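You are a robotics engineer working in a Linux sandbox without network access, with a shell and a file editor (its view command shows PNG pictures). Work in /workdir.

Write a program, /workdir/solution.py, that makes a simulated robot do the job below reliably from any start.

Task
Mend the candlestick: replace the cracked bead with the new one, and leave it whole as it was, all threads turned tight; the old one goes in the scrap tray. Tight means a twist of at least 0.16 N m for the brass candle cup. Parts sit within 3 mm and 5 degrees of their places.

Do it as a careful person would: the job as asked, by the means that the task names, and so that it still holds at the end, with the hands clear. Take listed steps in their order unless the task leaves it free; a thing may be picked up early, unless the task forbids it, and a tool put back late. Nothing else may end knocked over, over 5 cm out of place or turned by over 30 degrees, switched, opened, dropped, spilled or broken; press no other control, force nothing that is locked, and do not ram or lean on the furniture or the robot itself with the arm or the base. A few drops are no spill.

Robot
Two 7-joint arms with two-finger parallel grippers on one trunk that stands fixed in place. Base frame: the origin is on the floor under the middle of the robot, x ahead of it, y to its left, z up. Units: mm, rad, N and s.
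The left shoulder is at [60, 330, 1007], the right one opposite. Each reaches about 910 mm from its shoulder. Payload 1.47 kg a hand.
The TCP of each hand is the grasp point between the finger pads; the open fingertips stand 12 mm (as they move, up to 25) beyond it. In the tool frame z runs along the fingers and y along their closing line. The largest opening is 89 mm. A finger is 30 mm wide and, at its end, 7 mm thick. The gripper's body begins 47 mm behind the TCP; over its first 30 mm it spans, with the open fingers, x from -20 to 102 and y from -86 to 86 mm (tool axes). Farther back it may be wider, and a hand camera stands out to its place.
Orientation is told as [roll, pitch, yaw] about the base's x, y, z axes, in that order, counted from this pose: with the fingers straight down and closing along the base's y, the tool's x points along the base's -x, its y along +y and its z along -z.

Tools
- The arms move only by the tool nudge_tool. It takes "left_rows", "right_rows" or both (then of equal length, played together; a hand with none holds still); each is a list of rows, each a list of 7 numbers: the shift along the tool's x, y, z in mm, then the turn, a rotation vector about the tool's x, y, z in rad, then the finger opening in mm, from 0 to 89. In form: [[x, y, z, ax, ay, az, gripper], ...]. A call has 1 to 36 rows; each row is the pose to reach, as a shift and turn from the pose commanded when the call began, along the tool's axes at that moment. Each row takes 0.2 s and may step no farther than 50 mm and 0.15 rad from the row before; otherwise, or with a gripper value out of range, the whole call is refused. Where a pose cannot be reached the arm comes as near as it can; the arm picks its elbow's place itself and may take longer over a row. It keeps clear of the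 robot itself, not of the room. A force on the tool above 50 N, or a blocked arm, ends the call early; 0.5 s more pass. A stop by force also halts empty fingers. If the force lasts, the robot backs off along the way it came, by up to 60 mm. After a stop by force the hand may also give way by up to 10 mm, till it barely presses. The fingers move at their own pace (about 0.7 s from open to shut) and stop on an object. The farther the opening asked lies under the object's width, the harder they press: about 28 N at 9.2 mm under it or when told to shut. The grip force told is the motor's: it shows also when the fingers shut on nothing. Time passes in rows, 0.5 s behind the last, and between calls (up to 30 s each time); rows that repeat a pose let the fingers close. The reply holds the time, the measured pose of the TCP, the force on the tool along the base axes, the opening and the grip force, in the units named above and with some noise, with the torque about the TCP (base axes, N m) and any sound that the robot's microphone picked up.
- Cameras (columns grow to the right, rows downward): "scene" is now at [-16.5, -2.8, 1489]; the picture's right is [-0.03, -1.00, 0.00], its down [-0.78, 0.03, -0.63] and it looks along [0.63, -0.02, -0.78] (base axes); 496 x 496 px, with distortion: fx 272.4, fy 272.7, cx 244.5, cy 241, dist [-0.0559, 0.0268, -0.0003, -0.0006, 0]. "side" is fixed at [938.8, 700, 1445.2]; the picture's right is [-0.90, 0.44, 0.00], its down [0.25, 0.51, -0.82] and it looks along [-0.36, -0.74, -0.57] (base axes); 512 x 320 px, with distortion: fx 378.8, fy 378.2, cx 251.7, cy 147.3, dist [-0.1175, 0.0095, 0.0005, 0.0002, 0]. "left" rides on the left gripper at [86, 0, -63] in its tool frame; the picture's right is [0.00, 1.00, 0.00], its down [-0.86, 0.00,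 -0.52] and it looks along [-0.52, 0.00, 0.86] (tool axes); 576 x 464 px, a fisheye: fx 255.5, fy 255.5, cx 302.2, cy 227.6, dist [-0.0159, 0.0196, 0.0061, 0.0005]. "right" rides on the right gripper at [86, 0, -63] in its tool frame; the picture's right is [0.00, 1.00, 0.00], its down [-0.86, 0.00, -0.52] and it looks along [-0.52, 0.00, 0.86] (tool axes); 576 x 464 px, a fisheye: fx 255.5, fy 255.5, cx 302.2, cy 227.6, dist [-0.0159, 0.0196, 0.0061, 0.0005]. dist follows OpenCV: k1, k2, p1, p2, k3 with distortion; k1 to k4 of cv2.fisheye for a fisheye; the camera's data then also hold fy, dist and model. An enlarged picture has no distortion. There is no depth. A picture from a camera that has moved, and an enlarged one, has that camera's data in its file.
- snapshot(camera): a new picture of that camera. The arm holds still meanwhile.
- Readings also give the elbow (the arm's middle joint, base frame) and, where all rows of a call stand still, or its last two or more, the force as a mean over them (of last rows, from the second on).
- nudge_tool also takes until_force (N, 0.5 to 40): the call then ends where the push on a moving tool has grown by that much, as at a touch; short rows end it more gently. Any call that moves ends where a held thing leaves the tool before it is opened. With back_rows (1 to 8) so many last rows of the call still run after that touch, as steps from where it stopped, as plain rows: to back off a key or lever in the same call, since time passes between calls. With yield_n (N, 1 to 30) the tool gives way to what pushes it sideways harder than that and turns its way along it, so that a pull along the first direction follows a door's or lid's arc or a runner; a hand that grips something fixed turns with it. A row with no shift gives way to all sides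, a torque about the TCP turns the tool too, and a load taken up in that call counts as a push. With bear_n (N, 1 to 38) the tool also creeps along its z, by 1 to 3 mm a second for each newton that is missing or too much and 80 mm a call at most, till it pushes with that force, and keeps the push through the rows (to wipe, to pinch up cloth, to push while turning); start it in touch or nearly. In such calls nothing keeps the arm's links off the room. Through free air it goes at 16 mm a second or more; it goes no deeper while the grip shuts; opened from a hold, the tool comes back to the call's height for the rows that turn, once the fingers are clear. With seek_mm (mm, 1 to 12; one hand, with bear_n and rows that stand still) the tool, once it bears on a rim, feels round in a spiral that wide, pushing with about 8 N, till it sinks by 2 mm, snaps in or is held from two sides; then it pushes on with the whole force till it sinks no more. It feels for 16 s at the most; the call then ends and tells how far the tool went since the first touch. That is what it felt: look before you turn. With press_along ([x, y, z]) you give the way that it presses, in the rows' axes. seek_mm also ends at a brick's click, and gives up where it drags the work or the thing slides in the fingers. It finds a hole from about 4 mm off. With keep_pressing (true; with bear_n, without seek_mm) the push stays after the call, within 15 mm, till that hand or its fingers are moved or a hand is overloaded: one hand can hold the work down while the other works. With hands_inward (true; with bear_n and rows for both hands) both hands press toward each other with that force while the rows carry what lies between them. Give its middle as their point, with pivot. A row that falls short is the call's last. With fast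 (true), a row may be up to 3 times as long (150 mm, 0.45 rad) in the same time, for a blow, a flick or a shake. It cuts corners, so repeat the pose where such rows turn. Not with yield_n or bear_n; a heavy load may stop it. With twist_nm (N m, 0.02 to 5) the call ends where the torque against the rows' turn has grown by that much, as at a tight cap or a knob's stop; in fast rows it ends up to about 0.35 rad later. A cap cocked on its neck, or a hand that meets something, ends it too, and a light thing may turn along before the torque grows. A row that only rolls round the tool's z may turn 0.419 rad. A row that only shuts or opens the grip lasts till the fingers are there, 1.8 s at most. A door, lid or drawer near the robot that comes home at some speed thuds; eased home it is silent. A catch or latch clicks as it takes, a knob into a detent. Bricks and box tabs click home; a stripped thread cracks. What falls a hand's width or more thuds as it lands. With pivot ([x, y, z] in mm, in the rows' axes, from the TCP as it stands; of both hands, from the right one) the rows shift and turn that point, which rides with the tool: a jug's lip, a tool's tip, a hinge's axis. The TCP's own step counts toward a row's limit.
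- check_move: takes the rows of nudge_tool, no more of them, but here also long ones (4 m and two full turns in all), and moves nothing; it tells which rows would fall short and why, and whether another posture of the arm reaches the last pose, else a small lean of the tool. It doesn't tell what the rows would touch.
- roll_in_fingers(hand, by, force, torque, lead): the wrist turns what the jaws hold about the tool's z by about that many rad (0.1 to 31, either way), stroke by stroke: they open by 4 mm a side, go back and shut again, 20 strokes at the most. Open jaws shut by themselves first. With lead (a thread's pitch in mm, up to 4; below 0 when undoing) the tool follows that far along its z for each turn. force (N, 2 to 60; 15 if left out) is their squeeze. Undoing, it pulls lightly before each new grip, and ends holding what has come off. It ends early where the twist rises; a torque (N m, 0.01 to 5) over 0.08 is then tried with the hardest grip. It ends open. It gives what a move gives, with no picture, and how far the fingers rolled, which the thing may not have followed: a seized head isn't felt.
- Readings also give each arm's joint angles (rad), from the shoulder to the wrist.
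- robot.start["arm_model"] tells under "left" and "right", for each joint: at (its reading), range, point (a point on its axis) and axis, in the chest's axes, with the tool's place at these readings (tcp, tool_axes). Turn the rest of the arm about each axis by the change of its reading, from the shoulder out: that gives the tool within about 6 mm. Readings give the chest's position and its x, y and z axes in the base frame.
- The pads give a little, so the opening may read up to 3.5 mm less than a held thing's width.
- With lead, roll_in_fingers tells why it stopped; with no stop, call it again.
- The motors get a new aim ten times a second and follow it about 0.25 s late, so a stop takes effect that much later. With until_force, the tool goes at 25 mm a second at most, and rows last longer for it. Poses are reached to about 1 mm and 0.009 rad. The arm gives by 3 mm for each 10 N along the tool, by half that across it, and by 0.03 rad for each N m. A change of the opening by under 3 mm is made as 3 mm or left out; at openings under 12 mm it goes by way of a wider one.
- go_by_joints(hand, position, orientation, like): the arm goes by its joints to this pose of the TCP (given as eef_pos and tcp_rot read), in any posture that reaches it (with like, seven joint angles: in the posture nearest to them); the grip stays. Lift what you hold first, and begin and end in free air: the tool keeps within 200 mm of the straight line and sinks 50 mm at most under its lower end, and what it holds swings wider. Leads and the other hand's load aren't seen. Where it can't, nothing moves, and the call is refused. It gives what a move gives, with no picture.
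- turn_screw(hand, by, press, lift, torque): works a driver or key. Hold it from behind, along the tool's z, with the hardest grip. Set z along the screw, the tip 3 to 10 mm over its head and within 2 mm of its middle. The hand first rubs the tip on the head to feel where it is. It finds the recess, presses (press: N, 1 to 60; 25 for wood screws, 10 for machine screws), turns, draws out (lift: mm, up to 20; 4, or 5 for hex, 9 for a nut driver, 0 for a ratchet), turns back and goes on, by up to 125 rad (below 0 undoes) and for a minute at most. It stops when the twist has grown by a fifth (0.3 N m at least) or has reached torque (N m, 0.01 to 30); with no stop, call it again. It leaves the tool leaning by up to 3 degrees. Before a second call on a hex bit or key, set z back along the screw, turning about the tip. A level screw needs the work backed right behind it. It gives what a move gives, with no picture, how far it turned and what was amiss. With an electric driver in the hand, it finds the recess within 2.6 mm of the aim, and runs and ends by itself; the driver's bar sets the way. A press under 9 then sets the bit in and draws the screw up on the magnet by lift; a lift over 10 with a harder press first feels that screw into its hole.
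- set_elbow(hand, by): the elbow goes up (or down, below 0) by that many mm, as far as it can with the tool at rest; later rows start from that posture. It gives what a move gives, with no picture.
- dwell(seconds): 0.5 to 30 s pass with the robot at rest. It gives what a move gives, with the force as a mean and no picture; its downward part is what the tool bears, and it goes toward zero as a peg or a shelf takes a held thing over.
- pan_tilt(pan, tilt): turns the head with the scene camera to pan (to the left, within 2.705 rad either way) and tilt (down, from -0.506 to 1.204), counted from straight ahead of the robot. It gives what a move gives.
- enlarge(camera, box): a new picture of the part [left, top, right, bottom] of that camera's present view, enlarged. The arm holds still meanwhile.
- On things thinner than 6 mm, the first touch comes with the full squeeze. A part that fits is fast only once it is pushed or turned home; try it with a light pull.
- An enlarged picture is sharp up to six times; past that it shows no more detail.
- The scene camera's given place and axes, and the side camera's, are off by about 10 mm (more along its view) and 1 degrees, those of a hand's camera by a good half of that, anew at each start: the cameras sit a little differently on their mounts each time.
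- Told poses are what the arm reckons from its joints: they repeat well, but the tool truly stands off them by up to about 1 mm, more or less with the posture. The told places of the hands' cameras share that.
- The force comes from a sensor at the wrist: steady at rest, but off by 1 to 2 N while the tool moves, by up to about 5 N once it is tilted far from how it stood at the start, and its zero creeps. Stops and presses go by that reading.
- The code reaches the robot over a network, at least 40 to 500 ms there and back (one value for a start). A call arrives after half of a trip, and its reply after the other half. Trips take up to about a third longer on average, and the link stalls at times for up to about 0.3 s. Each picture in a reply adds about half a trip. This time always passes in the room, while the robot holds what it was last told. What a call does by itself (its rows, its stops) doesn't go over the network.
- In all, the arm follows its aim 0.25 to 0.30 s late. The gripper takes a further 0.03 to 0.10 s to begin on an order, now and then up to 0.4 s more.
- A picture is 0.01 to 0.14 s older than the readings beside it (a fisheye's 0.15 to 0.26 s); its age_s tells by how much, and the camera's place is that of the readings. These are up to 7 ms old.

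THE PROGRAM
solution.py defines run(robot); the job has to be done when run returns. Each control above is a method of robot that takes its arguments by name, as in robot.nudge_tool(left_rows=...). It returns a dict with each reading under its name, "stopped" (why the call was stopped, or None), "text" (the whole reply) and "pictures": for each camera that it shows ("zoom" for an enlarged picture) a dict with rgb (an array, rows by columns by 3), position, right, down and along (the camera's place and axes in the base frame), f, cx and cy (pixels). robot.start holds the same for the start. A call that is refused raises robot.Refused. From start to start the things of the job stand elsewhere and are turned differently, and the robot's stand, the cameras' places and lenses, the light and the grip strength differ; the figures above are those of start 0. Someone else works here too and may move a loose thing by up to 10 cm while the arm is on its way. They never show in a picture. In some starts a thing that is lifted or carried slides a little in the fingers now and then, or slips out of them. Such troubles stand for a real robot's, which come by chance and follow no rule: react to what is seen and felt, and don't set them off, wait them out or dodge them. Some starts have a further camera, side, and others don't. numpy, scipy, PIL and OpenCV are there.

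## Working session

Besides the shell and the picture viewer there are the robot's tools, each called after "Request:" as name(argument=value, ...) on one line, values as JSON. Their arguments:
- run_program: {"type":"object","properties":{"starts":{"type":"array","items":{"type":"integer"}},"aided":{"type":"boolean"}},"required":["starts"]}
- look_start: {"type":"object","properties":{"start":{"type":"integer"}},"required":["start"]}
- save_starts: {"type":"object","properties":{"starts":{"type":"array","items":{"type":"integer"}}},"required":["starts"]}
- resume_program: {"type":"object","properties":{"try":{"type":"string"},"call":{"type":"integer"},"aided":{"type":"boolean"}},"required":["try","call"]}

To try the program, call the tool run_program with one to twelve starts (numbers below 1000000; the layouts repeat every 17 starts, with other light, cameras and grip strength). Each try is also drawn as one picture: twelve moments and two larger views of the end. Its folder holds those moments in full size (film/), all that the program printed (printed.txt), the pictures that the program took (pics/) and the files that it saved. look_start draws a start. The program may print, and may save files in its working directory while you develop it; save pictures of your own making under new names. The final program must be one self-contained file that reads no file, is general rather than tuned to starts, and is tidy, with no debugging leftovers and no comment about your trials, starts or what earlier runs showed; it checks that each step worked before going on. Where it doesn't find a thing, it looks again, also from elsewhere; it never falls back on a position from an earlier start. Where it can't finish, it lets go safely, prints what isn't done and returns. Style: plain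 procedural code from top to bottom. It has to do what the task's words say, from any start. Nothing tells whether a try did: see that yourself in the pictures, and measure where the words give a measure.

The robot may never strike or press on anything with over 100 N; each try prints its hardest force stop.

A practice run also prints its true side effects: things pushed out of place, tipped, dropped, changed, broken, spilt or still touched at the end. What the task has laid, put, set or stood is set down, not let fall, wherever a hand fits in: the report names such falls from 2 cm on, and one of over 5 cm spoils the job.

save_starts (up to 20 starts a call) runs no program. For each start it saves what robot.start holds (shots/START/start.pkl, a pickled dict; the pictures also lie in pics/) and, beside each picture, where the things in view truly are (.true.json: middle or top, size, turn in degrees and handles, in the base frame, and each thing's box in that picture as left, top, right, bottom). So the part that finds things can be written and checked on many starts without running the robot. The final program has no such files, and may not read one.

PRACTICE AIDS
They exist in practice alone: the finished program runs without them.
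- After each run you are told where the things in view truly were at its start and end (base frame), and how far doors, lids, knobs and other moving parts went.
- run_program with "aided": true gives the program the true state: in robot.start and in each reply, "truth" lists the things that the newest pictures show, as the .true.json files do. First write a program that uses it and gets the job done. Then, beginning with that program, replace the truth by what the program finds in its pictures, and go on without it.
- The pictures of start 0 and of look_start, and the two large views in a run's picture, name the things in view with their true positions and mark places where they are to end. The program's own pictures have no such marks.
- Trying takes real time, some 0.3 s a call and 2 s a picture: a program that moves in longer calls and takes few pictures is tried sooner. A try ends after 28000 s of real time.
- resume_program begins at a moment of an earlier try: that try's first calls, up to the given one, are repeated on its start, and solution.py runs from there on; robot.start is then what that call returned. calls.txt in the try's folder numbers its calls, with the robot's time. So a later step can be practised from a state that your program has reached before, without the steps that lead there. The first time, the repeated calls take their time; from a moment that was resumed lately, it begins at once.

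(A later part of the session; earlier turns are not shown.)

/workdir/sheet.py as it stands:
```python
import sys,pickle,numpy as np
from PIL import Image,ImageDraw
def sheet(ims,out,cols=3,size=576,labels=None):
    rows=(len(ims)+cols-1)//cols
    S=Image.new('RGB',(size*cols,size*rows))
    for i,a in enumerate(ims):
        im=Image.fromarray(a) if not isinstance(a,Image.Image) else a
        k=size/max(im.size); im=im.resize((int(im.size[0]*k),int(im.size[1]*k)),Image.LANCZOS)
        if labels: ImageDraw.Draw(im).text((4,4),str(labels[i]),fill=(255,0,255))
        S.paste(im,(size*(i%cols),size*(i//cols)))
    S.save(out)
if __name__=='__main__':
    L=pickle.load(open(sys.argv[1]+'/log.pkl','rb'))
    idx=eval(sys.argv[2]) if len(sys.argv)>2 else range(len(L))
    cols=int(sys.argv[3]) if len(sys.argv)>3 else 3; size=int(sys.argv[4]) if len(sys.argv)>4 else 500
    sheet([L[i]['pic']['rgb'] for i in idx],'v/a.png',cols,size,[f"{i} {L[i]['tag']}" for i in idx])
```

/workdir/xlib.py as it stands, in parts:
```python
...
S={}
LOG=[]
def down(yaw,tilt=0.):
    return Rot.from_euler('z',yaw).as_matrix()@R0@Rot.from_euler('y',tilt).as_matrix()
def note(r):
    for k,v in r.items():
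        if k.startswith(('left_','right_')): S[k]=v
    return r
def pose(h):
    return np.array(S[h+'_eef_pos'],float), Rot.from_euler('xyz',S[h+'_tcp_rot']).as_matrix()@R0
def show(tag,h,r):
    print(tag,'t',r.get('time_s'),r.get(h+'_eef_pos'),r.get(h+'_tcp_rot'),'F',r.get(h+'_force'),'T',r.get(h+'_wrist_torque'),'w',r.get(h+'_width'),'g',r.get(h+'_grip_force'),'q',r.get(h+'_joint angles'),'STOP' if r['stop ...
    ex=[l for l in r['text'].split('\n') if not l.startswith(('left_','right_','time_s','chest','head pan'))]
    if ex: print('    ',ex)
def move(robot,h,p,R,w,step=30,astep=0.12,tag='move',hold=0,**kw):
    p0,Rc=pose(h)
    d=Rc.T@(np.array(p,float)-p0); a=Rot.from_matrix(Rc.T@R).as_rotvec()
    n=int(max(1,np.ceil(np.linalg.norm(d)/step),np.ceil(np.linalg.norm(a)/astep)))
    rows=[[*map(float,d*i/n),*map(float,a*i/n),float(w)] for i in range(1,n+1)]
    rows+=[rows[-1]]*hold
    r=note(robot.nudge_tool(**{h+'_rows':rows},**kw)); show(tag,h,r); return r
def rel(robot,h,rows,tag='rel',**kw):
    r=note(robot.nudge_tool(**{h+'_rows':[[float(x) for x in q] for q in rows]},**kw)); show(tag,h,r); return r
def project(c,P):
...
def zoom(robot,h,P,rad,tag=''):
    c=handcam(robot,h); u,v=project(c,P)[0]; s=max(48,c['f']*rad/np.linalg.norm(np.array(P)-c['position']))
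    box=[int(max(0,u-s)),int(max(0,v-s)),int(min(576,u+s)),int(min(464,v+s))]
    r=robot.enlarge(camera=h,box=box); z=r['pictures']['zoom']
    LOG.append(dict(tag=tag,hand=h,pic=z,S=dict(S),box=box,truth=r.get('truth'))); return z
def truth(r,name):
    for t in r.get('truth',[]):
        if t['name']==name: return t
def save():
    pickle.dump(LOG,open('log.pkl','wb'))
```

View /workdir/v/a.png

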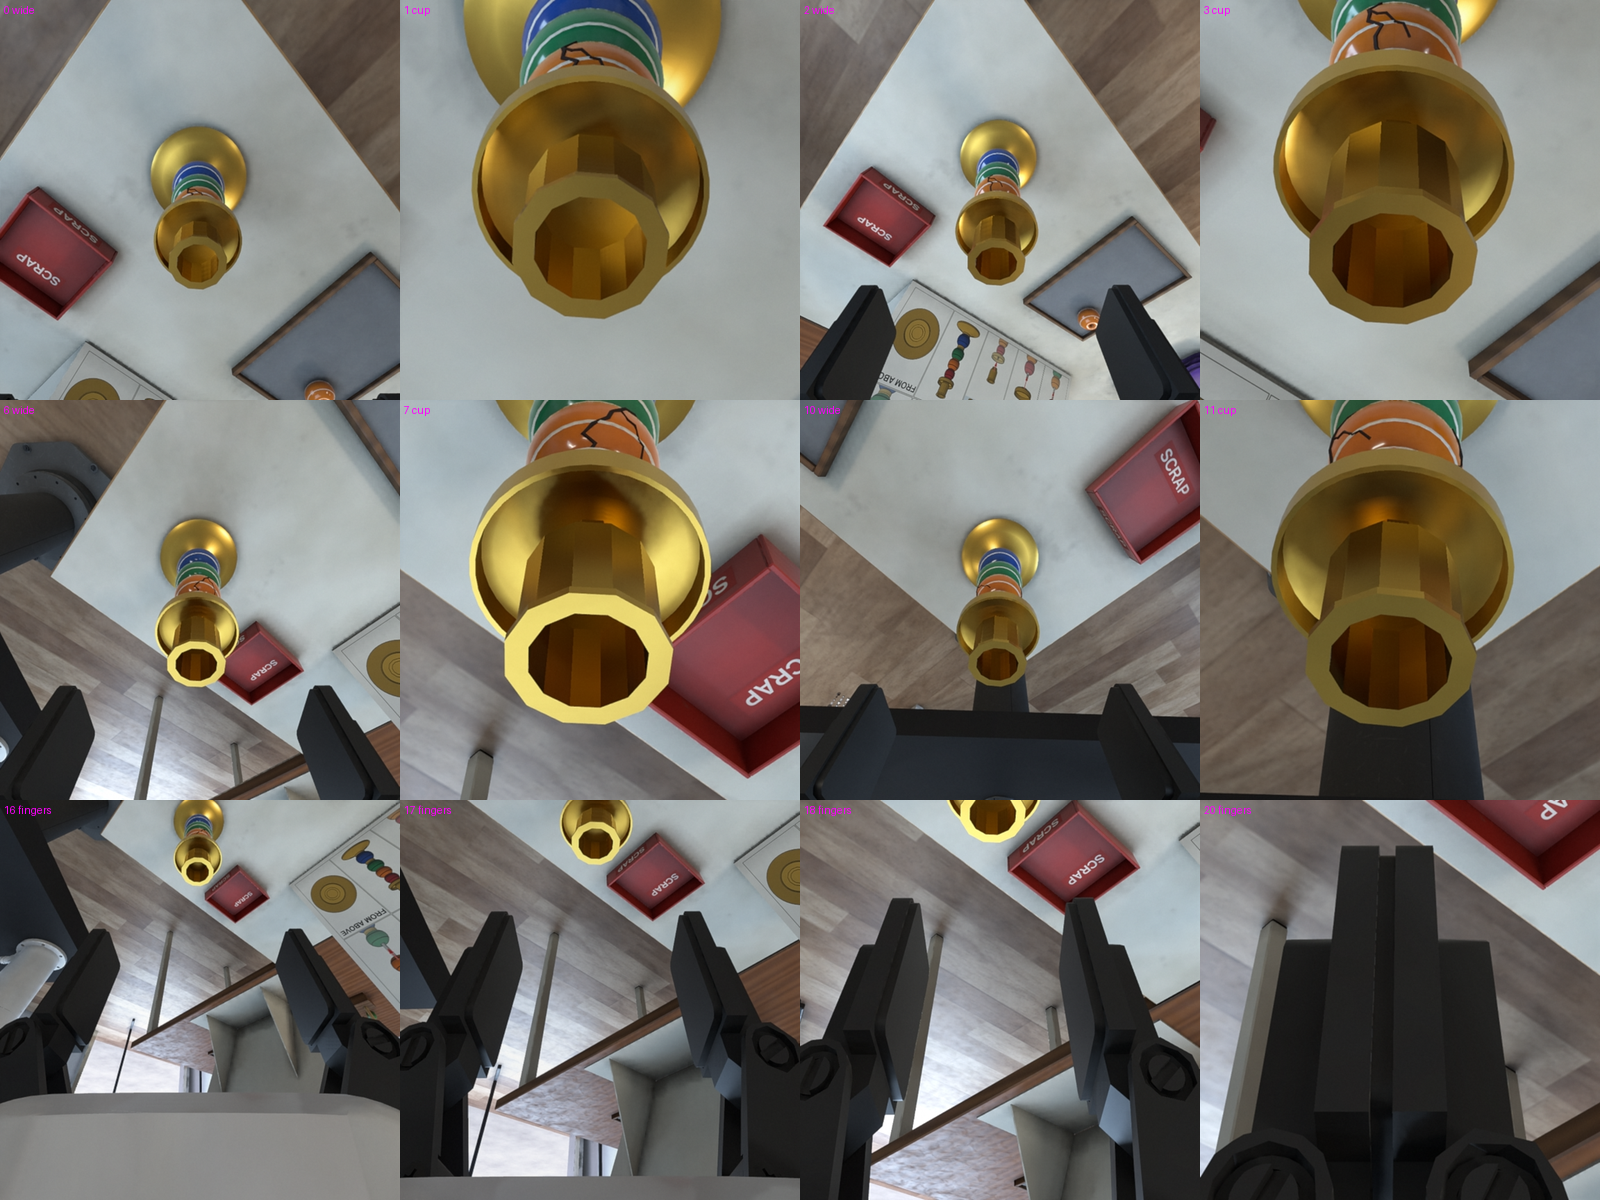

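```bash
cd /workdir; sed -i "s/if not l.startswith(('left_','right_','time_s','chest','head pan'))/if not l.startswith(('left_','right_','time_s','chest','head pan','left joints','right joints'))/" xlib.py; cat >> xlib.py <<'E'
def tr(robot,cam='side',P=None,rad=130,names=('candlestick foot','brass candle cup'),tag=''):
    c=robot.start['pictures'][cam] if 'CAM' not in S else S['CAM'][cam]; u,v=project(c,P)[0]; s=c['f']*rad/np.linalg.norm(np.array(P)-c['position'])
    r=robot.enlarge(camera=cam,box=[int(u-s),int(v-s),int(u+s),int(v+s)])
    LOG.append(dict(tag=tag,hand=cam,pic=r['pictures']['zoom'],S=dict(S),truth=r.get('truth')))
    for t in r.get('truth',[]):
        if names is None or t['name'] in names: print('      TRUE',t['name'],t.get('centre'),t['yaw'],t.get('tilt'),t.get('foot_top_z'),{k:v for k,v in t.items() if k not in('name','centre','yaw','tilt','foot_top_z','size','box','top')})
def fine(robot,h,p,R,w,n=4,tol=0.25):
    for i in range(n):
        q,Rc=pose(h)
        if np.linalg.norm(q-p)<tol and Rot.from_matrix(Rc.T@R).magnitude()<0.005: break
        move(robot,h,p,R,w,tag='fine')
E
cat > e2.py <<'E'
def run(robot):
    note(robot.start)
    c=np.array(truth(robot.start,'brass candle cup')['centre']); top=c+[0,0,19]; mid=c-[0,0,70]
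    move(robot,'left',[330,400,1100],down(0),89)
    h='right'
    move(robot,h,top+[0,0,100],down(-1.6),50)
    move(robot,h,top+[0,0,35],down(-1.6),50)
    fine(robot,h,top+[0,0,35],down(-1.6),50)
    move(robot,h,top+[0,0,0],down(-1.6),50,step=10)
    fine(robot,h,top+[0,0,0],down(-1.6),50)
    tr(robot,'side',mid)
    rel(robot,h,[[0,0,0,0,0,0,0]],'grip')
    zoom(robot,h,top-[0,0,15],45,'grip')
    tr(robot,'side',top,50)
    tr(robot,'side',mid)
    rel(robot,h,[[0,0,0,0,0,0,0]]*6,'press',bear_n=15,keep_pressing=True)
    for i in range(8):
        rel(robot,h,[[0,0,0,0,0,-0.05,0]]*3,'turn',bear_n=15,keep_pressing=True)
        tr(robot,'side',mid)
    save()
E
cat xlib.py e2.py > solution.py
```

```text
(no output)
```

Request:
run_program(starts=[0], aided=true)

```text
start 0: the program ran to its end; ended at 30 s after 30 calls; force stops 0; side effects: cs cup is still touched; picture: runs/004_start0/film.png
truly, at the start (base frame, mm): candlestick foot middle [513.0, 20.0, 825.0], turned 160.0 degrees; blue glass bead middle [513.0, 20.0, 783.0], turned 160.0 degrees; brass spacer middle [513.0, 20.0, 804.0], turned 160.0 degrees; green glass bead middle [513.0, 20.0, 824.0], turned 160.0 degrees; new bead middle [784.0, 175.0, 759.0], turned -131.0 degrees; red glass bead middle [513.0, 20.0, 882.0], turned 160.0 degrees; brass drip pan middle [513.0, 20.0, 902.0], turned 160.0 degrees; brass candle cup middle [513.0, 20.0, 920.0], turned 160.0 degrees; cracked bead middle [513.0, 20.0, 854.0], turned 160.0 degrees; scrap tray top [590.0, -138.0, 744.0], turned -135.0 degrees
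truly, at the end (base frame, mm): candlestick foot middle [515.0, 19.0, 825.0], turned 163.0 degrees; blue glass bead middle [515.0, 19.0, 783.0], turned 163.0 degrees; brass spacer middle [515.0, 19.0, 804.0], turned 163.0 degrees; green glass bead middle [515.0, 19.0, 824.0], turned 164.0 degrees; new bead middle [784.0, 175.0, 759.0], turned -131.0 degrees; red glass bead middle [515.0, 19.0, 882.0], turned 164.0 degrees; brass drip pan middle [515.0, 19.0, 902.0], turned 164.0 degrees; brass candle cup middle [515.0, 19.0, 920.0], turned -175.0 degrees; cracked bead middle [515.0, 19.0, 854.0], turned 164.0 degrees; scrap tray top [590.0, -138.0, 744.0], turned -135.0 degrees; scrap tray middle [590.0, -138.0, 754.0], turned -135.0 degrees; repair tray middle [726.0, 193.0, 746.0], turned -131.0 degrees; leaflet middle [922.0, -36.0, 873.0], turned -134.0 degrees
4.4] T [-0.06, 0.21, -0.04] w 27.9 g 27.9 q [0.965, 0.382, -0.367, 1.655, 0.147, 1.122, -1.026]   []
      TRUE candlestick foot [515.0, 19.0, 825.0] 162.0 0 [740.0, 911.0] {}
      TRUE brass candle cup [515.0, 19.0, 920.0] 164.0 0 [901.0, 939.0] {}
turn t 19.6 [514.3, 19.3, 938.4] [0.01, 0.009, -1.501] F [-5.5, -4.0, 16.0] T [-0.17, 0.18, -0.05] w 27.6 g 27.8 q [0.955, 0.379, -0.356, 1.66, 0.147, 1.117, -1.08]   []
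      TRUE candlestick foot [515.0, 19.0, 825.0] 163.0 0 [740.0, 911.0] {}
      TRUE brass candle cup [515.0, 19.0, 920.0] 167.0 0 [901.0, 939.0] {}
turn t 21.2 [514.5, 19.4, 938.4] [0.01, 0.007, -1.452] F [-4.7, -5.0, 16.0] T [0.05, 0.24, -0.05] w 27.6 g 28.0 q [0.948, 0.379, -0.347, 1.656, 0.141, 1.119, -1.127]   []
      TRUE candlestick foot [515.0, 19.0, 825.0] 163.0 0 [740.0, 911.0] {}
      TRUE brass candle cup [515.0, 19.0, 920.0] 170.0 0 [901.0, 939.0] {}
turn t 22.9 [514.8, 19.1, 938.3] [0.011, 0.004, -1.405] F [-3.7, -3.9, 14.9] T [0.03, 0.16, -0.06] w 27.6 g 27.5 q [0.941, 0.38, -0.339, 1.655, 0.136, 1.121, -1.171]   []
      TRUE candlestick foot [515.0, 19.0, 825.0] 163.0 0 [740.0, 911.0] {}
      TRUE brass candle cup [515.0, 19.0, 920.0] 173.0 0 [901.0, 939.0] {}
turn t 24.5 [514.8, 19.1, 938.2] [0.011, 0.004, -1.356] F [-3.0, -3.4, 15.2] T [0.02, 0.25, -0.04] w 27.6 g 27.7 q [0.934, 0.379, -0.33, 1.656, 0.133, 1.117, -1.218]   []
      TRUE candlestick foot [515.0, 19.0, 825.0] 163.0 0 [740.0, 911.0] {}
      TRUE brass candle cup [515.0, 19.0, 920.0] 176.0 0 [901.0, 939.0] {}
turn t 26.1 [514.9, 19.1, 938.2] [0.009, 0.004, -1.3] F [-3.3, -3.9, 15.2] T [-0.01, 0.13, -0.04] w 27.6 g 27.9 q [0.923, 0.38, -0.319, 1.651, 0.131, 1.122, -1.271]   []
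      TRUE candlestick foot [515.0, 19.0, 825.0] 163.0 0 [740.0, 911.0] {}
      TRUE brass candle cup [515.0, 19.0, 920.0] 179.0 0 [901.0, 939.0] {}
turn t 27.7 [514.8, 19.2, 938.1] [0.012, 0.002, -1.255] F [-2.7, -3.3, 15.0] T [-0.01, 0.26, -0.04] w 27.6 g 28.1 q [0.918, 0.377, -0.312, 1.656, 0.124, 1.117, -1.312]   []
      TRUE candlestick foot [515.0, 19.0, 825.0] 163.0 0 [740.0, 911.0] {}
      TRUE brass candle cup [515.0, 19.0, 920.0] -179.0 0 [901.0, 939.0] {}
turn t 29.4 [514.8, 19.2, 938.0] [0.01, 0.002, -1.201] F [-3.2, -3.2, 15.2] T [-0.01, 0.22, -0.04] w 27.6 g 28.1 q [0.909, 0.377, -0.302, 1.656, 0.12, 1.117, -1.365]   []
      TRUE candlestick foot [515.0, 19.0, 825.0] 163.0 0 [740.0, 911.0] {}
      TRUE brass candle cup [515.0, 19.0, 920.0] -175.0 0 [901.0, 939.0] {}
```

```bash
cd /workdir; d=$(ls -d runs/* | tail -1); cat $d/printed.txt | cut -c1-250; python3 sheet.py $d "[0,1,2,3,4,-1]" 3 520
```

```text
move t 2.1 [329.6, 400.3, 1099.7] [-0.002, -0.001, 0.0] F [-0.1, -0.2, -0.1] T [0.04, -0.01, 0.0] w 88.8 g 0.1 q [0.956, -1.002, -0.634, 2.194, -0.539, 1.808, -2.704]   []
move t 5.6 [513.4, 20.5, 1039.9] [0.0, 0.002, -1.597] F [-0.2, 0.0, 0.5] T [0.01, -0.05, 0.0] w 50.1 g 0.0 q [0.932, 0.353, -0.351, 1.398, 0.122, 1.41, -0.962]   []
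move t 7.0 [512.3, 19.8, 974.0] [0.0, 0.002, -1.597] F [-0.4, -0.1, 0.4] T [0.02, -0.07, 0.0] w 50.1 g 0.0 q [0.981, 0.363, -0.391, 1.58, 0.147, 1.227, -0.981]   []
fine t 7.9 [513.2, 19.6, 973.6] [0.0, 0.002, -1.606] F [0.1, -0.2, 0.4] T [0.02, 0.01, 0.0] w 50.1 g 0.2 q [0.981, 0.367, -0.393, 1.576, 0.147, 1.229, -0.972]   []
fine t 8.8 [512.7, 20.8, 973.3] [-0.002, -0.009, -1.597] F [-0.2, -0.3, -0.3] T [0.04, -0.03, 0.0] w 50.1 g 0.1 q [0.981, 0.374, -0.391, 1.566, 0.141, 1.237, -0.976]   []
fine t 9.7 [513.1, 19.5, 974.9] [0.0, 0.002, -1.606] F [-0.4, -0.9, -0.1] T [0.12, -0.06, 0.0] w 50.1 g 0.0 q [0.979, 0.365, -0.391, 1.574, 0.147, 1.23, -0.972]   []
fine t 10.8 [513.1, 20.7, 973.5] [-0.002, 0.0, -1.597] F [-0.3, -0.3, 0.1] T [0.05, -0.04, 0.0] w 50.1 g 0.0 q [0.979, 0.368, -0.389, 1.573, 0.147, 1.229, -0.981]   []
move t 12.3 [513.1, 19.8, 939.0] [-0.002, 0.0, -1.597] F [-0.1, 0.2, 0.1] T [-0.02, -0.02, 0.0] w 50.1 g 0.0 q [0.972, 0.387, -0.375, 1.644, 0.155, 1.14, -0.988]   []
      TRUE candlestick foot [513.0, 20.0, 825.0] 160.0 0 [740.0, 911.0] {}
      TRUE brass candle cup [513.0, 20.0, 920.0] 160.0 0 [901.0, 939.0] {}
grip t 13.9 [512.7, 20.2, 938.9] [0.005, 0.0, -1.597] F [-2.8, -0.8, 1.0] T [0.03, 0.02, -0.02] w 27.9 g 27.8 q [0.976, 0.384, -0.375, 1.651, 0.15, 1.133, -0.984]   []
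      TRUE candlestick foot [513.0, 20.0, 825.0] 160.0 0 [740.0, 911.0] {}
      TRUE brass candle cup [513.0, 20.0, 920.0] 160.0 0 [901.0, 939.0] {}
      TRUE candlestick foot [513.0, 20.0, 825.0] 160.0 0 [740.0, 911.0] {}
      TRUE brass candle cup [513.0, 20.0, 920.0] 160.0 0 [901.0, 939.0] {}
press t 16.6 [513.3, 20.1, 938.6] [0.007, 0.007, -1.599] F [-6.2, -3.2, 14.6] T [-0.04, 0.23, -0.06] w 27.9 g 27.7 q [0.972, 0.382, -0.374, 1.655, 0.152, 1.124, -0.986]   []
turn t 18.0 [514.2, 19.4, 938.5] [0.009, 0.003, -1.555] F [-4.7, -3.6, 14.4] T [-0.06, 0.21, -0.04] w 27.9 g 27.9 q [0.965, 0.382, -0.367, 1.655, 0.147, 1.122, -1.026]   []
      TRUE candlestick foot [515.0, 19.0, 825.0] 162.0 0 [740.0, 911.0] {}
      TRUE brass candle cup [515.0, 19.0, 920.0] 164.0 0 [901.0, 939.0] {}
turn t 19.6 [514.3, 19.3, 938.4] [0.01, 0.009, -1.501] F [-5.5, -4.0, 16.0] T [-0.17, 0.18, -0.05] w 27.6 g 27.8 q [0.955, 0.379, -0.356, 1.66, 0.147, 1.117, -1.08]   []
      TRUE candlestick foot [515.0, 19.0, 825.0] 163.0 0 [740.0, 911.0] {}
      TRUE brass candle cup [515.0, 19.0, 920.0] 167.0 0 [901.0, 939.0] {}
turn t 21.2 [514.5, 19.4, 938.4] [0.01, 0.007, -1.452] F [-4.7, -5.0, 16.0] T [0.05, 0.24, -0.05] w 27.6 g 28.0 q [0.948, 0.379, -0.347, 1.656, 0.141, 1.119, -1.127]   []
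      TRUE candlestick foot [515.0, 19.0, 825.0] 163.0 0 [740.0, 911.0] {}
      TRUE brass candle cup [515.0, 19.0, 920.0] 170.0 0 [901.0, 939.0] {}
turn t 22.9 [514.8, 19.1, 938.3] [0.011, 0.004, -1.405] F [-3.7, -3.9, 14.9] T [0.03, 0.16, -0.06] w 27.6 g 27.5 q [0.941, 0.38, -0.339, 1.655, 0.136, 1.121, -1.171]   []
      TRUE candlestick foot [515.0, 19.0, 825.0] 163.0 0 [740.0, 911.0] {}
      TRUE brass candle cup [515.0, 19.0, 920.0] 173.0 0 [901.0, 939.0] {}
turn t 24.5 [514.8, 19.1, 938.2] [0.011, 0.004, -1.356] F [-3.0, -3.4, 15.2] T [0.02, 0.25, -0.04] w 27.6 g 27.7 q [0.934, 0.379, -0.33, 1.656, 0.133, 1.117, -1.218]   []
      TRUE candlestick foot [515.0, 19.0, 825.0] 163.0 0 [740.0, 911.0] {}
      TRUE brass candle cup [515.0, 19.0, 920.0] 176.0 0 [901.0, 939.0] {}
turn t 26.1 [514.9, 19.1, 938.2] [0.009, 0.004, -1.3] F [-3.3, -3.9, 15.2] T [-0.01, 0.13, -0.04] w 27.6 g 27.9 q [0.923, 0.38, -0.319, 1.651, 0.131, 1.122, -1.271]   []
      TRUE candlestick foot [515.0, 19.0, 825.0] 163.0 0 [740.0, 911.0] {}
      TRUE brass candle cup [515.0, 19.0, 920.0] 179.0 0 [901.0, 939.0] {}
turn t 27.7 [514.8, 19.2, 938.1] [0.012, 0.002, -1.255] F [-2.7, -3.3, 15.0] T [-0.01, 0.26, -0.04] w 27.6 g 28.1 q [0.918, 0.377, -0.312, 1.656, 0.124, 1.117, -1.312]   []
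      TRUE candlestick foot [515.0, 19.0, 825.0] 163.0 0 [740.0, 911.0] {}
      TRUE brass candle cup [515.0, 19.0, 920.0] -179.0 0 [901.0, 939.0] {}
turn t 29.4 [514.8, 19.2, 938.0] [0.01, 0.002, -1.201] F [-3.2, -3.2, 15.2] T [-0.01, 0.22, -0.04] w 27.6 g 28.1 q [0.909, 0.377, -0.302, 1.656, 0.12, 1.117, -1.365]   []
      TRUE candlestick foot [515.0, 19.0, 825.0] 163.0 0 [740.0, 911.0] {}
      TRUE brass candle cup [515.0, 19.0, 920.0] -175.0 0 [901.0, 939.0] {}
```

View /workdir/v/a.png

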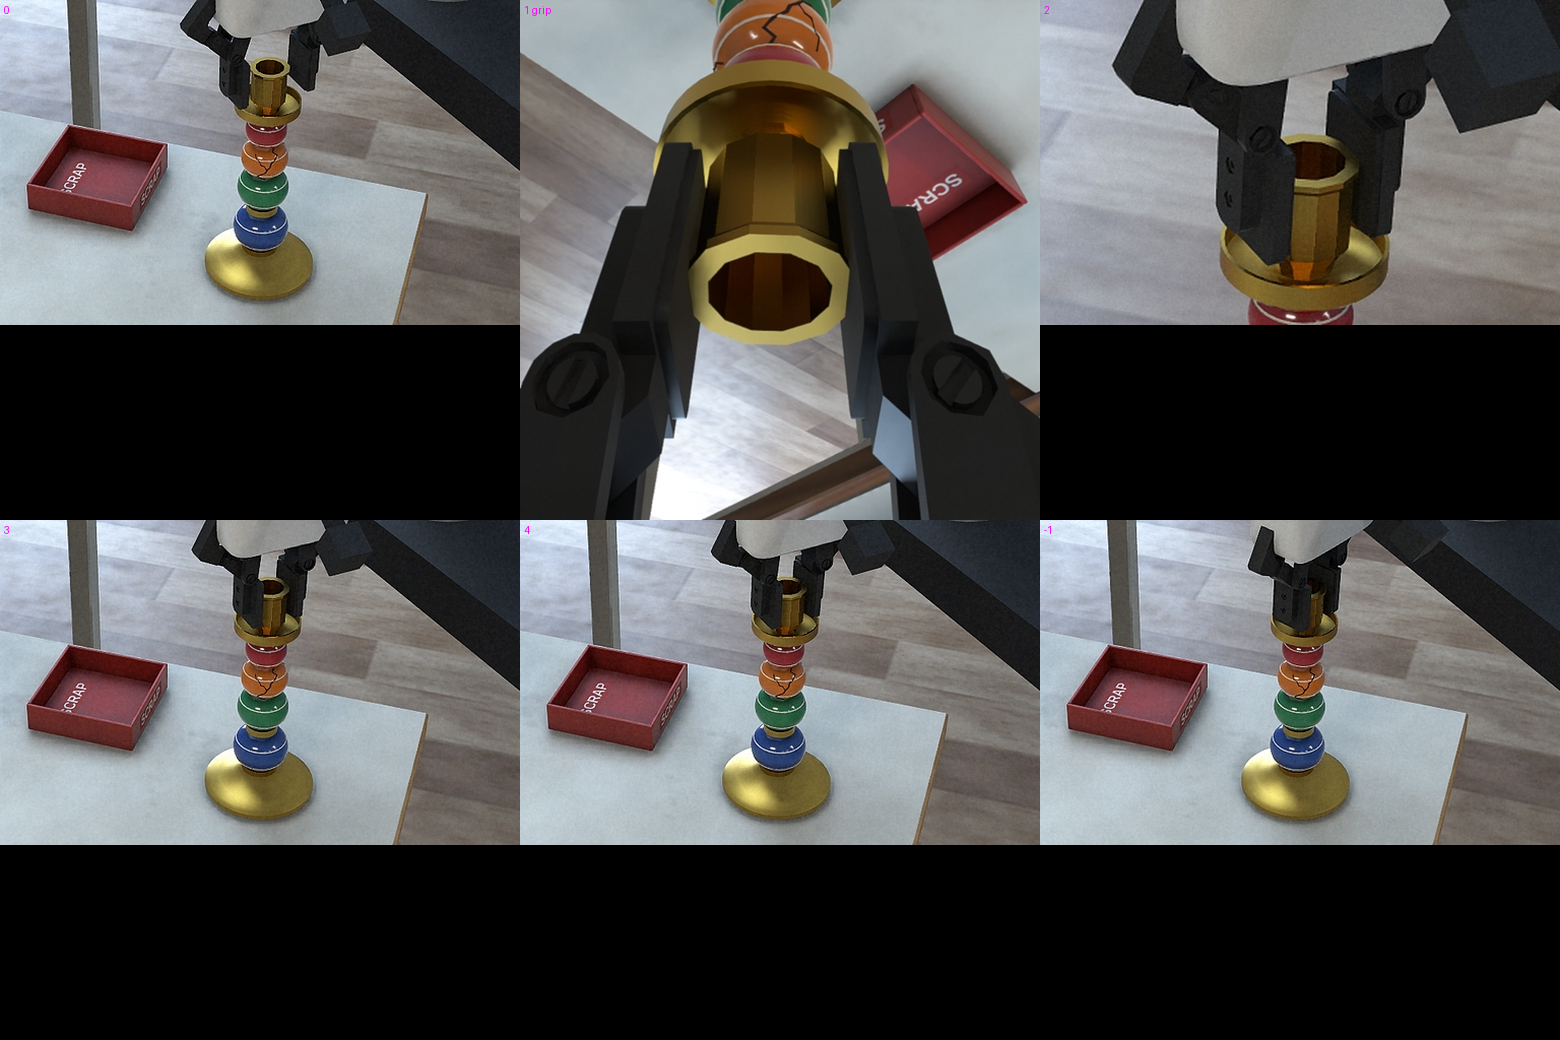

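```bash
cd /workdir; cat > e3.py <<'E'
def run(robot):
    note(robot.start); S['CAM']={}
    for cam in ('side','right'):
        r=robot.snapshot(camera=cam); S['CAM'][cam]={k:v for k,v in r['pictures'][cam].items() if k!='rgb'}
    h='right'
    r=rel(robot,h,[[0,0,0,0,0,0,40]],'open')
    top=np.array([515,19,939.]); mid=top-[0,0,90]
    tr(robot,'side',mid)
    for i in range(8):
        r=note(robot.roll_in_fingers(hand=h,by=-3.14,force=15,lead=-1.5)); show('roll',h,r)
        tr(robot,'side',top,60)
        if r[h+'_grip_force']>5: break
    print(r['text'])
    save()
E
cat xlib.py e3.py > solution.py
```

```text
(no output)
```

Request:
resume_program(try="004_start0", call=29, aided=true)

```text
start 0: the program ran to its end; ended at 194 s after 20 calls; force stops 0; side effects: none; picture: runs/005_start0/film.png
truly, at the start (base frame, mm): candlestick foot middle [513.0, 20.0, 825.0], turned 160.0 degrees; blue glass bead middle [513.0, 20.0, 783.0], turned 160.0 degrees; brass spacer middle [513.0, 20.0, 804.0], turned 160.0 degrees; green glass bead middle [513.0, 20.0, 824.0], turned 160.0 degrees; new bead middle [784.0, 175.0, 759.0], turned -131.0 degrees; red glass bead middle [513.0, 20.0, 882.0], turned 160.0 degrees; brass drip pan middle [513.0, 20.0, 902.0], turned 160.0 degrees; brass candle cup middle [513.0, 20.0, 920.0], turned 160.0 degrees; cracked bead middle [513.0, 20.0, 854.0], turned 160.0 degrees; scrap tray top [590.0, -138.0, 744.0], turned -135.0 degrees
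truly, at the end (base frame, mm): candlestick foot middle [515.0, 19.0, 825.0], turned 164.0 degrees; blue glass bead middle [515.0, 19.0, 783.0], turned 164.0 degrees; brass spacer middle [515.0, 19.0, 804.0], turned 164.0 degrees; green glass bead middle [515.0, 19.0, 824.0], turned 164.0 degrees; new bead middle [784.0, 175.0, 759.0], turned -131.0 degrees; red glass bead middle [515.0, 19.0, 882.0], turned 164.0 degrees; brass drip pan middle [516.0, 19.0, 902.0], turned 166.0 degrees; brass candle cup middle [516.0, 19.0, 924.0], turned -174.0 degrees; cracked bead middle [515.0, 19.0, 854.0], turned 164.0 degrees; scrap tray top [590.0, -138.0, 744.0], turned -135.0 degrees; scrap tray middle [590.0, -138.0, 754.0], turned -135.0 degrees; repair tray middle [726.0, 193.0, 746.0], turned -131.0 degrees; leaflet middle [922.0, -36.0, 873.0], turned -134.0 degrees
2.239]   []
     ['fingers rolled: -3.142', 'strokes: 2']
      TRUE candlestick foot [515.0, 19.0, 825.0] 164.0 0 [740.0, 911.0] {}
      TRUE brass candle cup [515.0, 19.0, 922.0] -175.0 0 [903.0, 941.0] {}
roll t 136.3 [515.2, 19.2, 937.1] [0.0, -0.002, -0.152] F [0.0, 0.2, -0.1] T [-0.04, 0.0, 0.0] w 42.0 g 0.1 q [0.309, 0.398, 0.414, 1.642, -0.175, 1.138, -2.222]   []
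     ['fingers rolled: -3.142', 'strokes: 2']
      TRUE candlestick foot [515.0, 19.0, 825.0] 164.0 0 [740.0, 911.0] {}
      TRUE brass candle cup [515.0, 19.0, 922.0] 5.0 0 [903.0, 941.0] {}
roll t 155.2 [514.4, 19.2, 937.7] [-0.001, 0.002, -0.152] F [0.1, 0.4, 0.0] T [-0.06, 0.01, 0.01] w 42.0 g 0.1 q [0.271, 0.407, 0.463, 1.637, -0.195, 1.147, -2.208]   []
     ['fingers rolled: -3.142', 'strokes: 2']
      TRUE candlestick foot [515.0, 19.0, 825.0] 164.0 0 [740.0, 911.0] {}
      TRUE brass candle cup [515.0, 19.0, 923.0] -175.0 0 [904.0, 942.0] {}
roll t 174.5 [515.9, 18.9, 938.6] [-0.004, 0.0, -0.142] F [0.2, 0.2, 0.0] T [-0.03, 0.03, 0.0] w 42.0 g 0.0 q [0.243, 0.415, 0.499, 1.63, -0.216, 1.154, -2.206]   []
     ['fingers rolled: -3.142', 'strokes: 2']
      TRUE candlestick foot [515.0, 19.0, 825.0] 164.0 0 [740.0, 911.0] {}
      TRUE brass candle cup [515.0, 19.0, 923.0] 6.0 0 [904.0, 942.0] {}
roll t 193.9 [514.7, 18.9, 940.1] [-0.002, -0.004, -0.143] F [-0.4, 0.4, 0.3] T [-0.05, -0.05, 0.01] w 42.0 g 0.1 q [0.22, 0.412, 0.525, 1.639, -0.227, 1.15, -2.197]   []
     ['fingers rolled: -3.142', 'strokes: 2']
      TRUE candlestick foot [515.0, 19.0, 825.0] 164.0 0 [740.0, 911.0] {}
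      TRUE brass candle cup [516.0, 19.0, 924.0] -174.0 0 [905.0, 943.0] {}
time_s: 193.9
left_eef_pos: [330.0, 399.9, 1099.8]
left_tcp_rot: [0.0, -0.001, 0.002]
left_force: [0.0, -0.3, 0.0]
left_mean force: [-0.01, -0.38, 0.05]
left_wrist_torque: [0.04, -0.01, -0.01]
left_width: 88.8
left_grip_force: 0.1
left_joint angles: [0.956, -0.998, -0.634, 2.192, -0.539, 1.806, -2.702]
left_elbow: [-43.0, 530.1, 1201.0]
right_eef_pos: [514.7, 18.9, 940.1]
right_tcp_rot: [-0.002, -0.004, -0.143]
right_force: [-0.4, 0.4, 0.3]
right_mean force: [-0.33, 0.37, 0.18]
right_wrist_torque: [-0.05, -0.05, 0.01]
right_width: 42.0
right_grip_force: 0.1
right_joint angles: [0.22, 0.412, 0.525, 1.639, -0.227, 1.15, -2.197]
right_elbow: [209.0, -269.9, 1256.8]
chest position: [0.0, 0.0, 1007.0]
chest axes: [[1.0, 0.0, 0.0], [0.0, 1.0, 0.0], [0.0, 0.0, 1.0]]
head pan, tilt: [-0.033, 0.89]
fingers rolled: -3.142
strokes: 2
```

```bash
cd /workdir; d=$(ls -d runs/* | tail -1); cat $d/printed.txt | cut -c1-400; python3 sheet.py $d "range(len(L))" 3 520
```

```text
open t 31.1 [514.8, 19.8, 933.2] [0.007, -0.002, -1.202] F [-1.4, -1.5, 9.0] T [-0.02, 0.1, -0.01] w 40.8 g 0.6 q [0.909, 0.384, -0.3, 1.658, 0.12, 1.112, -1.361]   []
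      TRUE candlestick foot [515.0, 19.0, 825.0] 163.0 0 [740.0, 911.0] {}
      TRUE brass candle cup [515.0, 19.0, 920.0] -175.0 0 [901.0, 939.0] {}
roll t 49.9 [515.6, 18.7, 935.2] [0.002, 0.0, -0.148] F [-0.2, 0.2, 0.0] T [-0.02, -0.04, 0.01] w 42.0 g 0.0 q [0.648, 0.372, 0.005, 1.649, -0.002, 1.119, -2.339]   []
     ['fingers rolled: -3.142', 'strokes: 2']
      TRUE candlestick foot [515.0, 19.0, 825.0] 164.0 0 [740.0, 911.0] {}
      TRUE brass candle cup [515.0, 19.0, 920.0] 5.0 0 [901.0, 939.0] {}
roll t 78.5 [515.1, 19.0, 935.8] [0.0, 0.003, -0.145] F [-0.3, -0.1, 0.2] T [0.03, -0.04, 0.0] w 42.0 g 0.1 q [0.524, 0.377, 0.154, 1.642, -0.059, 1.129, -2.304]   []
     ['fingers rolled: -3.142', 'strokes: 3']
      TRUE candlestick foot [515.0, 19.0, 825.0] 164.0 0 [740.0, 911.0] {}
      TRUE brass candle cup [515.0, 19.0, 921.0] -175.0 0 [902.0, 940.0] {}
roll t 97.9 [514.9, 19.1, 936.0] [-0.005, 0.003, -0.148] F [-0.1, 0.3, 0.0] T [-0.03, -0.01, 0.0] w 42.0 g 0.1 q [0.431, 0.387, 0.267, 1.637, -0.11, 1.138, -2.267]   []
     ['fingers rolled: -3.142', 'strokes: 2']
      TRUE candlestick foot [515.0, 19.0, 825.0] 164.0 0 [740.0, 911.0] {}
      TRUE brass candle cup [515.0, 19.0, 921.0] 5.0 0 [902.0, 940.0] {}
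roll t 117.3 [515.1, 19.0, 936.4] [-0.004, 0.0, -0.151] F [-0.1, 0.4, 0.2] T [-0.06, -0.02, 0.01] w 42.0 g 0.0 q [0.361, 0.393, 0.351, 1.639, -0.148, 1.138, -2.239]   []
     ['fingers rolled: -3.142', 'strokes: 2']
      TRUE candlestick foot [515.0, 19.0, 825.0] 164.0 0 [740.0, 911.0] {}
      TRUE brass candle cup [515.0, 19.0, 922.0] -175.0 0 [903.0, 941.0] {}
roll t 136.3 [515.2, 19.2, 937.1] [0.0, -0.002, -0.152] F [0.0, 0.2, -0.1] T [-0.04, 0.0, 0.0] w 42.0 g 0.1 q [0.309, 0.398, 0.414, 1.642, -0.175, 1.138, -2.222]   []
     ['fingers rolled: -3.142', 'strokes: 2']
      TRUE candlestick foot [515.0, 19.0, 825.0] 164.0 0 [740.0, 911.0] {}
      TRUE brass candle cup [515.0, 19.0, 922.0] 5.0 0 [903.0, 941.0] {}
roll t 155.2 [514.4, 19.2, 937.7] [-0.001, 0.002, -0.152] F [0.1, 0.4, 0.0] T [-0.06, 0.01, 0.01] w 42.0 g 0.1 q [0.271, 0.407, 0.463, 1.637, -0.195, 1.147, -2.208]   []
     ['fingers rolled: -3.142', 'strokes: 2']
      TRUE candlestick foot [515.0, 19.0, 825.0] 164.0 0 [740.0, 911.0] {}
      TRUE brass candle cup [515.0, 19.0, 923.0] -175.0 0 [904.0, 942.0] {}
roll t 174.5 [515.9, 18.9, 938.6] [-0.004, 0.0, -0.142] F [0.2, 0.2, 0.0] T [-0.03, 0.03, 0.0] w 42.0 g 0.0 q [0.243, 0.415, 0.499, 1.63, -0.216, 1.154, -2.206]   []
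     ['fingers rolled: -3.142', 'strokes: 2']
      TRUE candlestick foot [515.0, 19.0, 825.0] 164.0 0 [740.0, 911.0] {}
      TRUE brass candle cup [515.0, 19.0, 923.0] 6.0 0 [904.0, 942.0] {}
roll t 193.9 [514.7, 18.9, 940.1] [-0.002, -0.004, -0.143] F [-0.4, 0.4, 0.3] T [-0.05, -0.05, 0.01] w 42.0 g 0.1 q [0.22, 0.412, 0.525, 1.639, -0.227, 1.15, -2.197]   []
     ['fingers rolled: -3.142', 'strokes: 2']
      TRUE candlestick foot [515.0, 19.0, 825.0] 164.0 0 [740.0, 911.0] {}
      TRUE brass candle cup [516.0, 19.0, 924.0] -174.0 0 [905.0, 943.0] {}
time_s: 193.9
left_eef_pos: [330.0, 399.9, 1099.8]
left_tcp_rot: [0.0, -0.001, 0.002]
left_force: [0.0, -0.3, 0.0]
left_mean force: [-0.01, -0.38, 0.05]
left_wrist_torque: [0.04, -0.01, -0.01]
left_width: 88.8
left_grip_force: 0.1
left_joint angles: [0.956, -0.998, -0.634, 2.192, -0.539, 1.806, -2.702]
left_elbow: [-43.0, 530.1, 1201.0]
right_eef_pos: [514.7, 18.9, 940.1]
right_tcp_rot: [-0.002, -0.004, -0.143]
right_force: [-0.4, 0.4, 0.3]
right_mean force: [-0.33, 0.37, 0.18]
right_wrist_torque: [-0.05, -0.05, 0.01]
right_width: 42.0
right_grip_force: 0.1
right_joint angles: [0.22, 0.412, 0.525, 1.639, -0.227, 1.15, -2.197]
right_elbow: [209.0, -269.9, 1256.8]
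chest position: [0.0, 0.0, 1007.0]
chest axes: [[1.0, 0.0, 0.0], [0.0, 1.0, 0.0], [0.0, 0.0, 1.0]]
head pan, tilt: [-0.033, 0.89]
fingers rolled: -3.142
strokes: 2
```

```bash
cd /workdir; tail -3 runs/005_start0/calls.txt; cat > e3.py <<'E'
def cams(robot):
    note(robot.start); S['CAM']={}
    for cam in ('side','right'):
        r=robot.snapshot(camera=cam); S['CAM'][cam]={k:v for k,v in r['pictures'][cam].items() if k!='rgb'}
    rel(robot,'right',[[0,0,0,0,0,0,W0]],'hello')
W0=42
def run(robot):
    cams(robot)
    h='right'
    top=np.array([515,19,939.]); mid=top-[0,0,90]
    rel(robot,h,[[0,0,-2,0,0,0,42]],'up')
    for i in range(8):
        r=note(robot.roll_in_fingers(hand=h,by=-6.28,force=15,lead=-1.0)); show('roll',h,r)
        tr(robot,'side',top,60)
        if r[h+'_grip_force']>5: break
    print(r['text'])
    save()
E
cat xlib.py e3.py > solution.py
```

```text
47 174.6 s enlarge
48 193.9 s roll_in_fingers
49 194.2 s enlarge
```

Request:
resume_program(try="005_start0", call=49, aided=true)

```text
start 0: the program ran to its end; ended at 215 s after 6 calls; force stops 0; side effects: cs cup is still touched; picture: runs/006_start0/film.png
truly, at the start (base frame, mm): candlestick foot middle [513.0, 20.0, 825.0], turned 160.0 degrees; blue glass bead middle [513.0, 20.0, 783.0], turned 160.0 degrees; brass spacer middle [513.0, 20.0, 804.0], turned 160.0 degrees; green glass bead middle [513.0, 20.0, 824.0], turned 160.0 degrees; new bead middle [784.0, 175.0, 759.0], turned -131.0 degrees; red glass bead middle [513.0, 20.0, 882.0], turned 160.0 degrees; brass drip pan middle [513.0, 20.0, 902.0], turned 160.0 degrees; brass candle cup middle [513.0, 20.0, 920.0], turned 160.0 degrees; cracked bead middle [513.0, 20.0, 854.0],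 turned 160.0 degrees; scrap tray top [590.0, -138.0, 744.0], turned -135.0 degrees
truly, at the end (base frame, mm): candlestick foot middle [515.0, 19.0, 825.0], turned 164.0 degrees; blue glass bead middle [515.0, 19.0, 783.0], turned 164.0 degrees; brass spacer middle [515.0, 19.0, 804.0], turned 164.0 degrees; green glass bead middle [515.0, 19.0, 824.0], turned 164.0 degrees; new bead middle [784.0, 175.0, 759.0], turned -131.0 degrees; red glass bead middle [515.0, 19.0, 882.0], turned 164.0 degrees; brass drip pan middle [516.0, 19.0, 902.0], turned 166.0 degrees; brass candle cup middle [515.0, 19.0, 929.0], turned 57.0 degrees; cracked bead middle [515.0, 19.0, 854.0], turned 164.0 degrees; scrap tray top [590.0, -138.0, 744.0], turned -135.0 degrees; scrap tray middle [590.0, -138.0, 754.0], turned -135.0 degrees; repair tray middle [726.0, 193.0, 746.0], turned -131.0 degrees; leaflet middle [922.0, -36.0, 873.0], turned -134.0 degrees
hello t 195.8 [514.6, 18.9, 940.1] [-0.002, -0.003, -0.143] F [-0.3, 0.3, 0.2] T [-0.05, -0.04, 0.0] w 42.0 g 0.0 q [0.22, 0.412, 0.525, 1.639, -0.227, 1.15, -2.197]   []
up t 196.8 [514.9, 18.9, 942.3] [-0.002, -0.003, -0.143] F [-0.5, 0.1, -0.1] T [-0.01, -0.07, 0.01] w 42.0 g 0.0 q [0.22, 0.41, 0.525, 1.634, -0.225, 1.155, -2.197]   []
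roll t 214.3 [514.9, 18.7, 946.8] [-0.003, -0.005, 0.74] F [0.2, 0.1, -0.8] T [-0.01, 0.03, 0.01] w 27.6 g 27.7 q [0.089, 0.438, 0.689, 1.63, -0.302, 1.175, -3.032] STOP it has come off its thread and is still held []
     ['fingers rolled: -4.014', 'strokes: 2', 'stopped: it has come off its thread and is still held']
      TRUE candlestick foot [515.0, 19.0, 825.0] 164.0 0 [740.0, 911.0] {}
      TRUE brass candle cup [515.0, 19.0, 929.0] 57.0 0 [910.0, 948.0] {}
time_s: 214.3
left_eef_pos: [330.0, 399.9, 1099.8]
left_tcp_rot: [0.0, -0.001, 0.002]
left_force: [0.0, -0.5, 0.0]
left_wrist_torque: [0.06, -0.01, 0.0]
left_width: 88.8
left_grip_force: 0.1
left_joint angles: [0.956, -0.998, -0.634, 2.192, -0.539, 1.806, -2.702]
left_elbow: [-43.2, 529.8, 1200.9]
right_eef_pos: [514.9, 18.7, 946.8]
right_tcp_rot: [-0.003, -0.005, 0.74]
right_force: [0.2, 0.1, -0.8]
right_wrist_torque: [-0.01, 0.03, 0.01]
right_width: 27.6
right_grip_force: 27.7
right_joint angles: [0.089, 0.438, 0.689, 1.63, -0.302, 1.175, -3.032]
right_elbow: [217.0, -282.1, 1254.9]
chest position: [0.0, 0.0, 1007.0]
chest axes: [[1.0, 0.0, 0.0], [0.0, 1.0, 0.0], [0.0, 0.0, 1.0]]
head pan, tilt: [-0.033, 0.89]
fingers rolled: -4.014
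strokes: 2
stopped: it has come off its thread and is still held
```

```bash
cd /workdir; d=$(ls -d runs/* | tail -1); cat $d/printed.txt | cut -c1-300 | grep -v "^left_"; python3 sheet.py $d "range(len(L))" 3 520
```

```text
hello t 195.8 [514.6, 18.9, 940.1] [-0.002, -0.003, -0.143] F [-0.3, 0.3, 0.2] T [-0.05, -0.04, 0.0] w 42.0 g 0.0 q [0.22, 0.412, 0.525, 1.639, -0.227, 1.15, -2.197]   []
up t 196.8 [514.9, 18.9, 942.3] [-0.002, -0.003, -0.143] F [-0.5, 0.1, -0.1] T [-0.01, -0.07, 0.01] w 42.0 g 0.0 q [0.22, 0.41, 0.525, 1.634, -0.225, 1.155, -2.197]   []
roll t 214.3 [514.9, 18.7, 946.8] [-0.003, -0.005, 0.74] F [0.2, 0.1, -0.8] T [-0.01, 0.03, 0.01] w 27.6 g 27.7 q [0.089, 0.438, 0.689, 1.63, -0.302, 1.175, -3.032] STOP it has come off its thread and is still held []
     ['fingers rolled: -4.014', 'strokes: 2', 'stopped: it has come off its thread and is still held']
      TRUE candlestick foot [515.0, 19.0, 825.0] 164.0 0 [740.0, 911.0] {}
      TRUE brass candle cup [515.0, 19.0, 929.0] 57.0 0 [910.0, 948.0] {}
time_s: 214.3
right_eef_pos: [514.9, 18.7, 946.8]
right_tcp_rot: [-0.003, -0.005, 0.74]
right_force: [0.2, 0.1, -0.8]
right_wrist_torque: [-0.01, 0.03, 0.01]
right_width: 27.6
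right_grip_force: 27.7
right_joint angles: [0.089, 0.438, 0.689, 1.63, -0.302, 1.175, -3.032]
right_elbow: [217.0, -282.1, 1254.9]
chest position: [0.0, 0.0, 1007.0]
chest axes: [[1.0, 0.0, 0.0], [0.0, 1.0, 0.0], [0.0, 0.0, 1.0]]
head pan, tilt: [-0.033, 0.89]
fingers rolled: -4.014
strokes: 2
stopped: it has come off its thread and is still held
```

```bash
cd /workdir; ls . runs; cat runs/006_start0/calls.txt | tail -3; python3 - <<'E'
import json,glob
for s in range(17):
    T={}
    for f in glob.glob(f'shots/{s}/pics/*.true.json'):
        for t in json.load(open(f))['things']: T[t['name']]=t
    print(s,[ (k,T[k].get('centre'),T[k]['yaw']) for k in T if k in('leaflet','repair tray')], sorted(set(T)-{'leaflet','repair tray'})[:0])
E
```

```text
.:
e1.py
e2.py
e3.py
pics
runs
sheet.py
shots
solution.py
start0
summ.py
v
xlib.py

runs:
002_start0
003_start0
004_start0
005_start0
006_start0
53 196.8 s nudge_tool
54 214.3 s roll_in_fingers
55 214.5 s enlarge
0 [] []
1 [] []
2 [('repair tray', [466.0, 165.0, 746.0], -60.0)] []
3 [('repair tray', [471.0, 129.0, 746.0], -78.0), ('leaflet', [736.0, -46.0, 873.0], -90.0)] []
4 [('leaflet', [795.0, -321.0, 873.0], -135.0)] []
5 [] []
6 [('repair tray', [436.0, 164.0, 746.0], -60.0)] []
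7 [] []
8 [] []
9 [] []
10 [] []
11 [('repair tray', [419.0, 217.0, 746.0], -107.0)] []
12 [] []
13 [] []
14 [] []
15 [('repair tray', [726.0, 149.0, 746.0], -145.0)] []
16 [] []
```

```bash
cd /workdir; cat > e4.py <<'E'
def cams(robot,w):
    note(robot.start); S['CAM']={}
    for cam in ('side','right','scene'):
        r=robot.snapshot(camera=cam); S['CAM'][cam]={k:v for k,v in r['pictures'][cam].items() if k!='rgb'}
    rel(robot,'right',[[0,0,0,0,0,0,w]],'hello')
def run(robot):
    cams(robot,0)
    h='right'
    rod=np.array([515,19,911.])
    rel(robot,h,[[0,0,-5,0,0,0,0],[0,0,-10,0,0,0,0],[0,0,-20,0,0,0,0]],'up')
    tr(robot,'side',rod+[0,0,15],50)
    zoom(robot,h,rod+[0,0,20],45,'cup over rod')
    move(robot,h,rod+[0,0,90],down(-1.6),0)
    zoom(robot,h,rod,35,'rod')
    zoom(robot,h,pose(h)[0]-[0,0,15],35,'cup in hand')
    tr(robot,'scene',rod+[0,0,25],70)
    # tracking test
    for ax in range(3):
        for d in (0.3,0.3,0.3,0.3,-0.3,-0.3,-0.3,-0.3,1,1,-1,-1,0,0):
            row=[0]*7; row[ax]=d
            p=pose(h)[0]; r=note(robot.nudge_tool(right_rows=[row])); q,R=pose(h)
            print(ax,d,np.round(R.T@(q-p),2),r['right_eef_pos'],r['right_tcp_rot'],r['right_joint angles'])
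    for k in range(6):
        for d in (-10,10):
            r=note(robot.nudge_tool(right_rows=[[0,0,d*i/5,0,0,0,0] for i in range(1,6)])); print(d,r['right_eef_pos'],r['right_tcp_rot'])
    save()
E
cat xlib.py e4.py > solution.py
```

```text
(no output)
```

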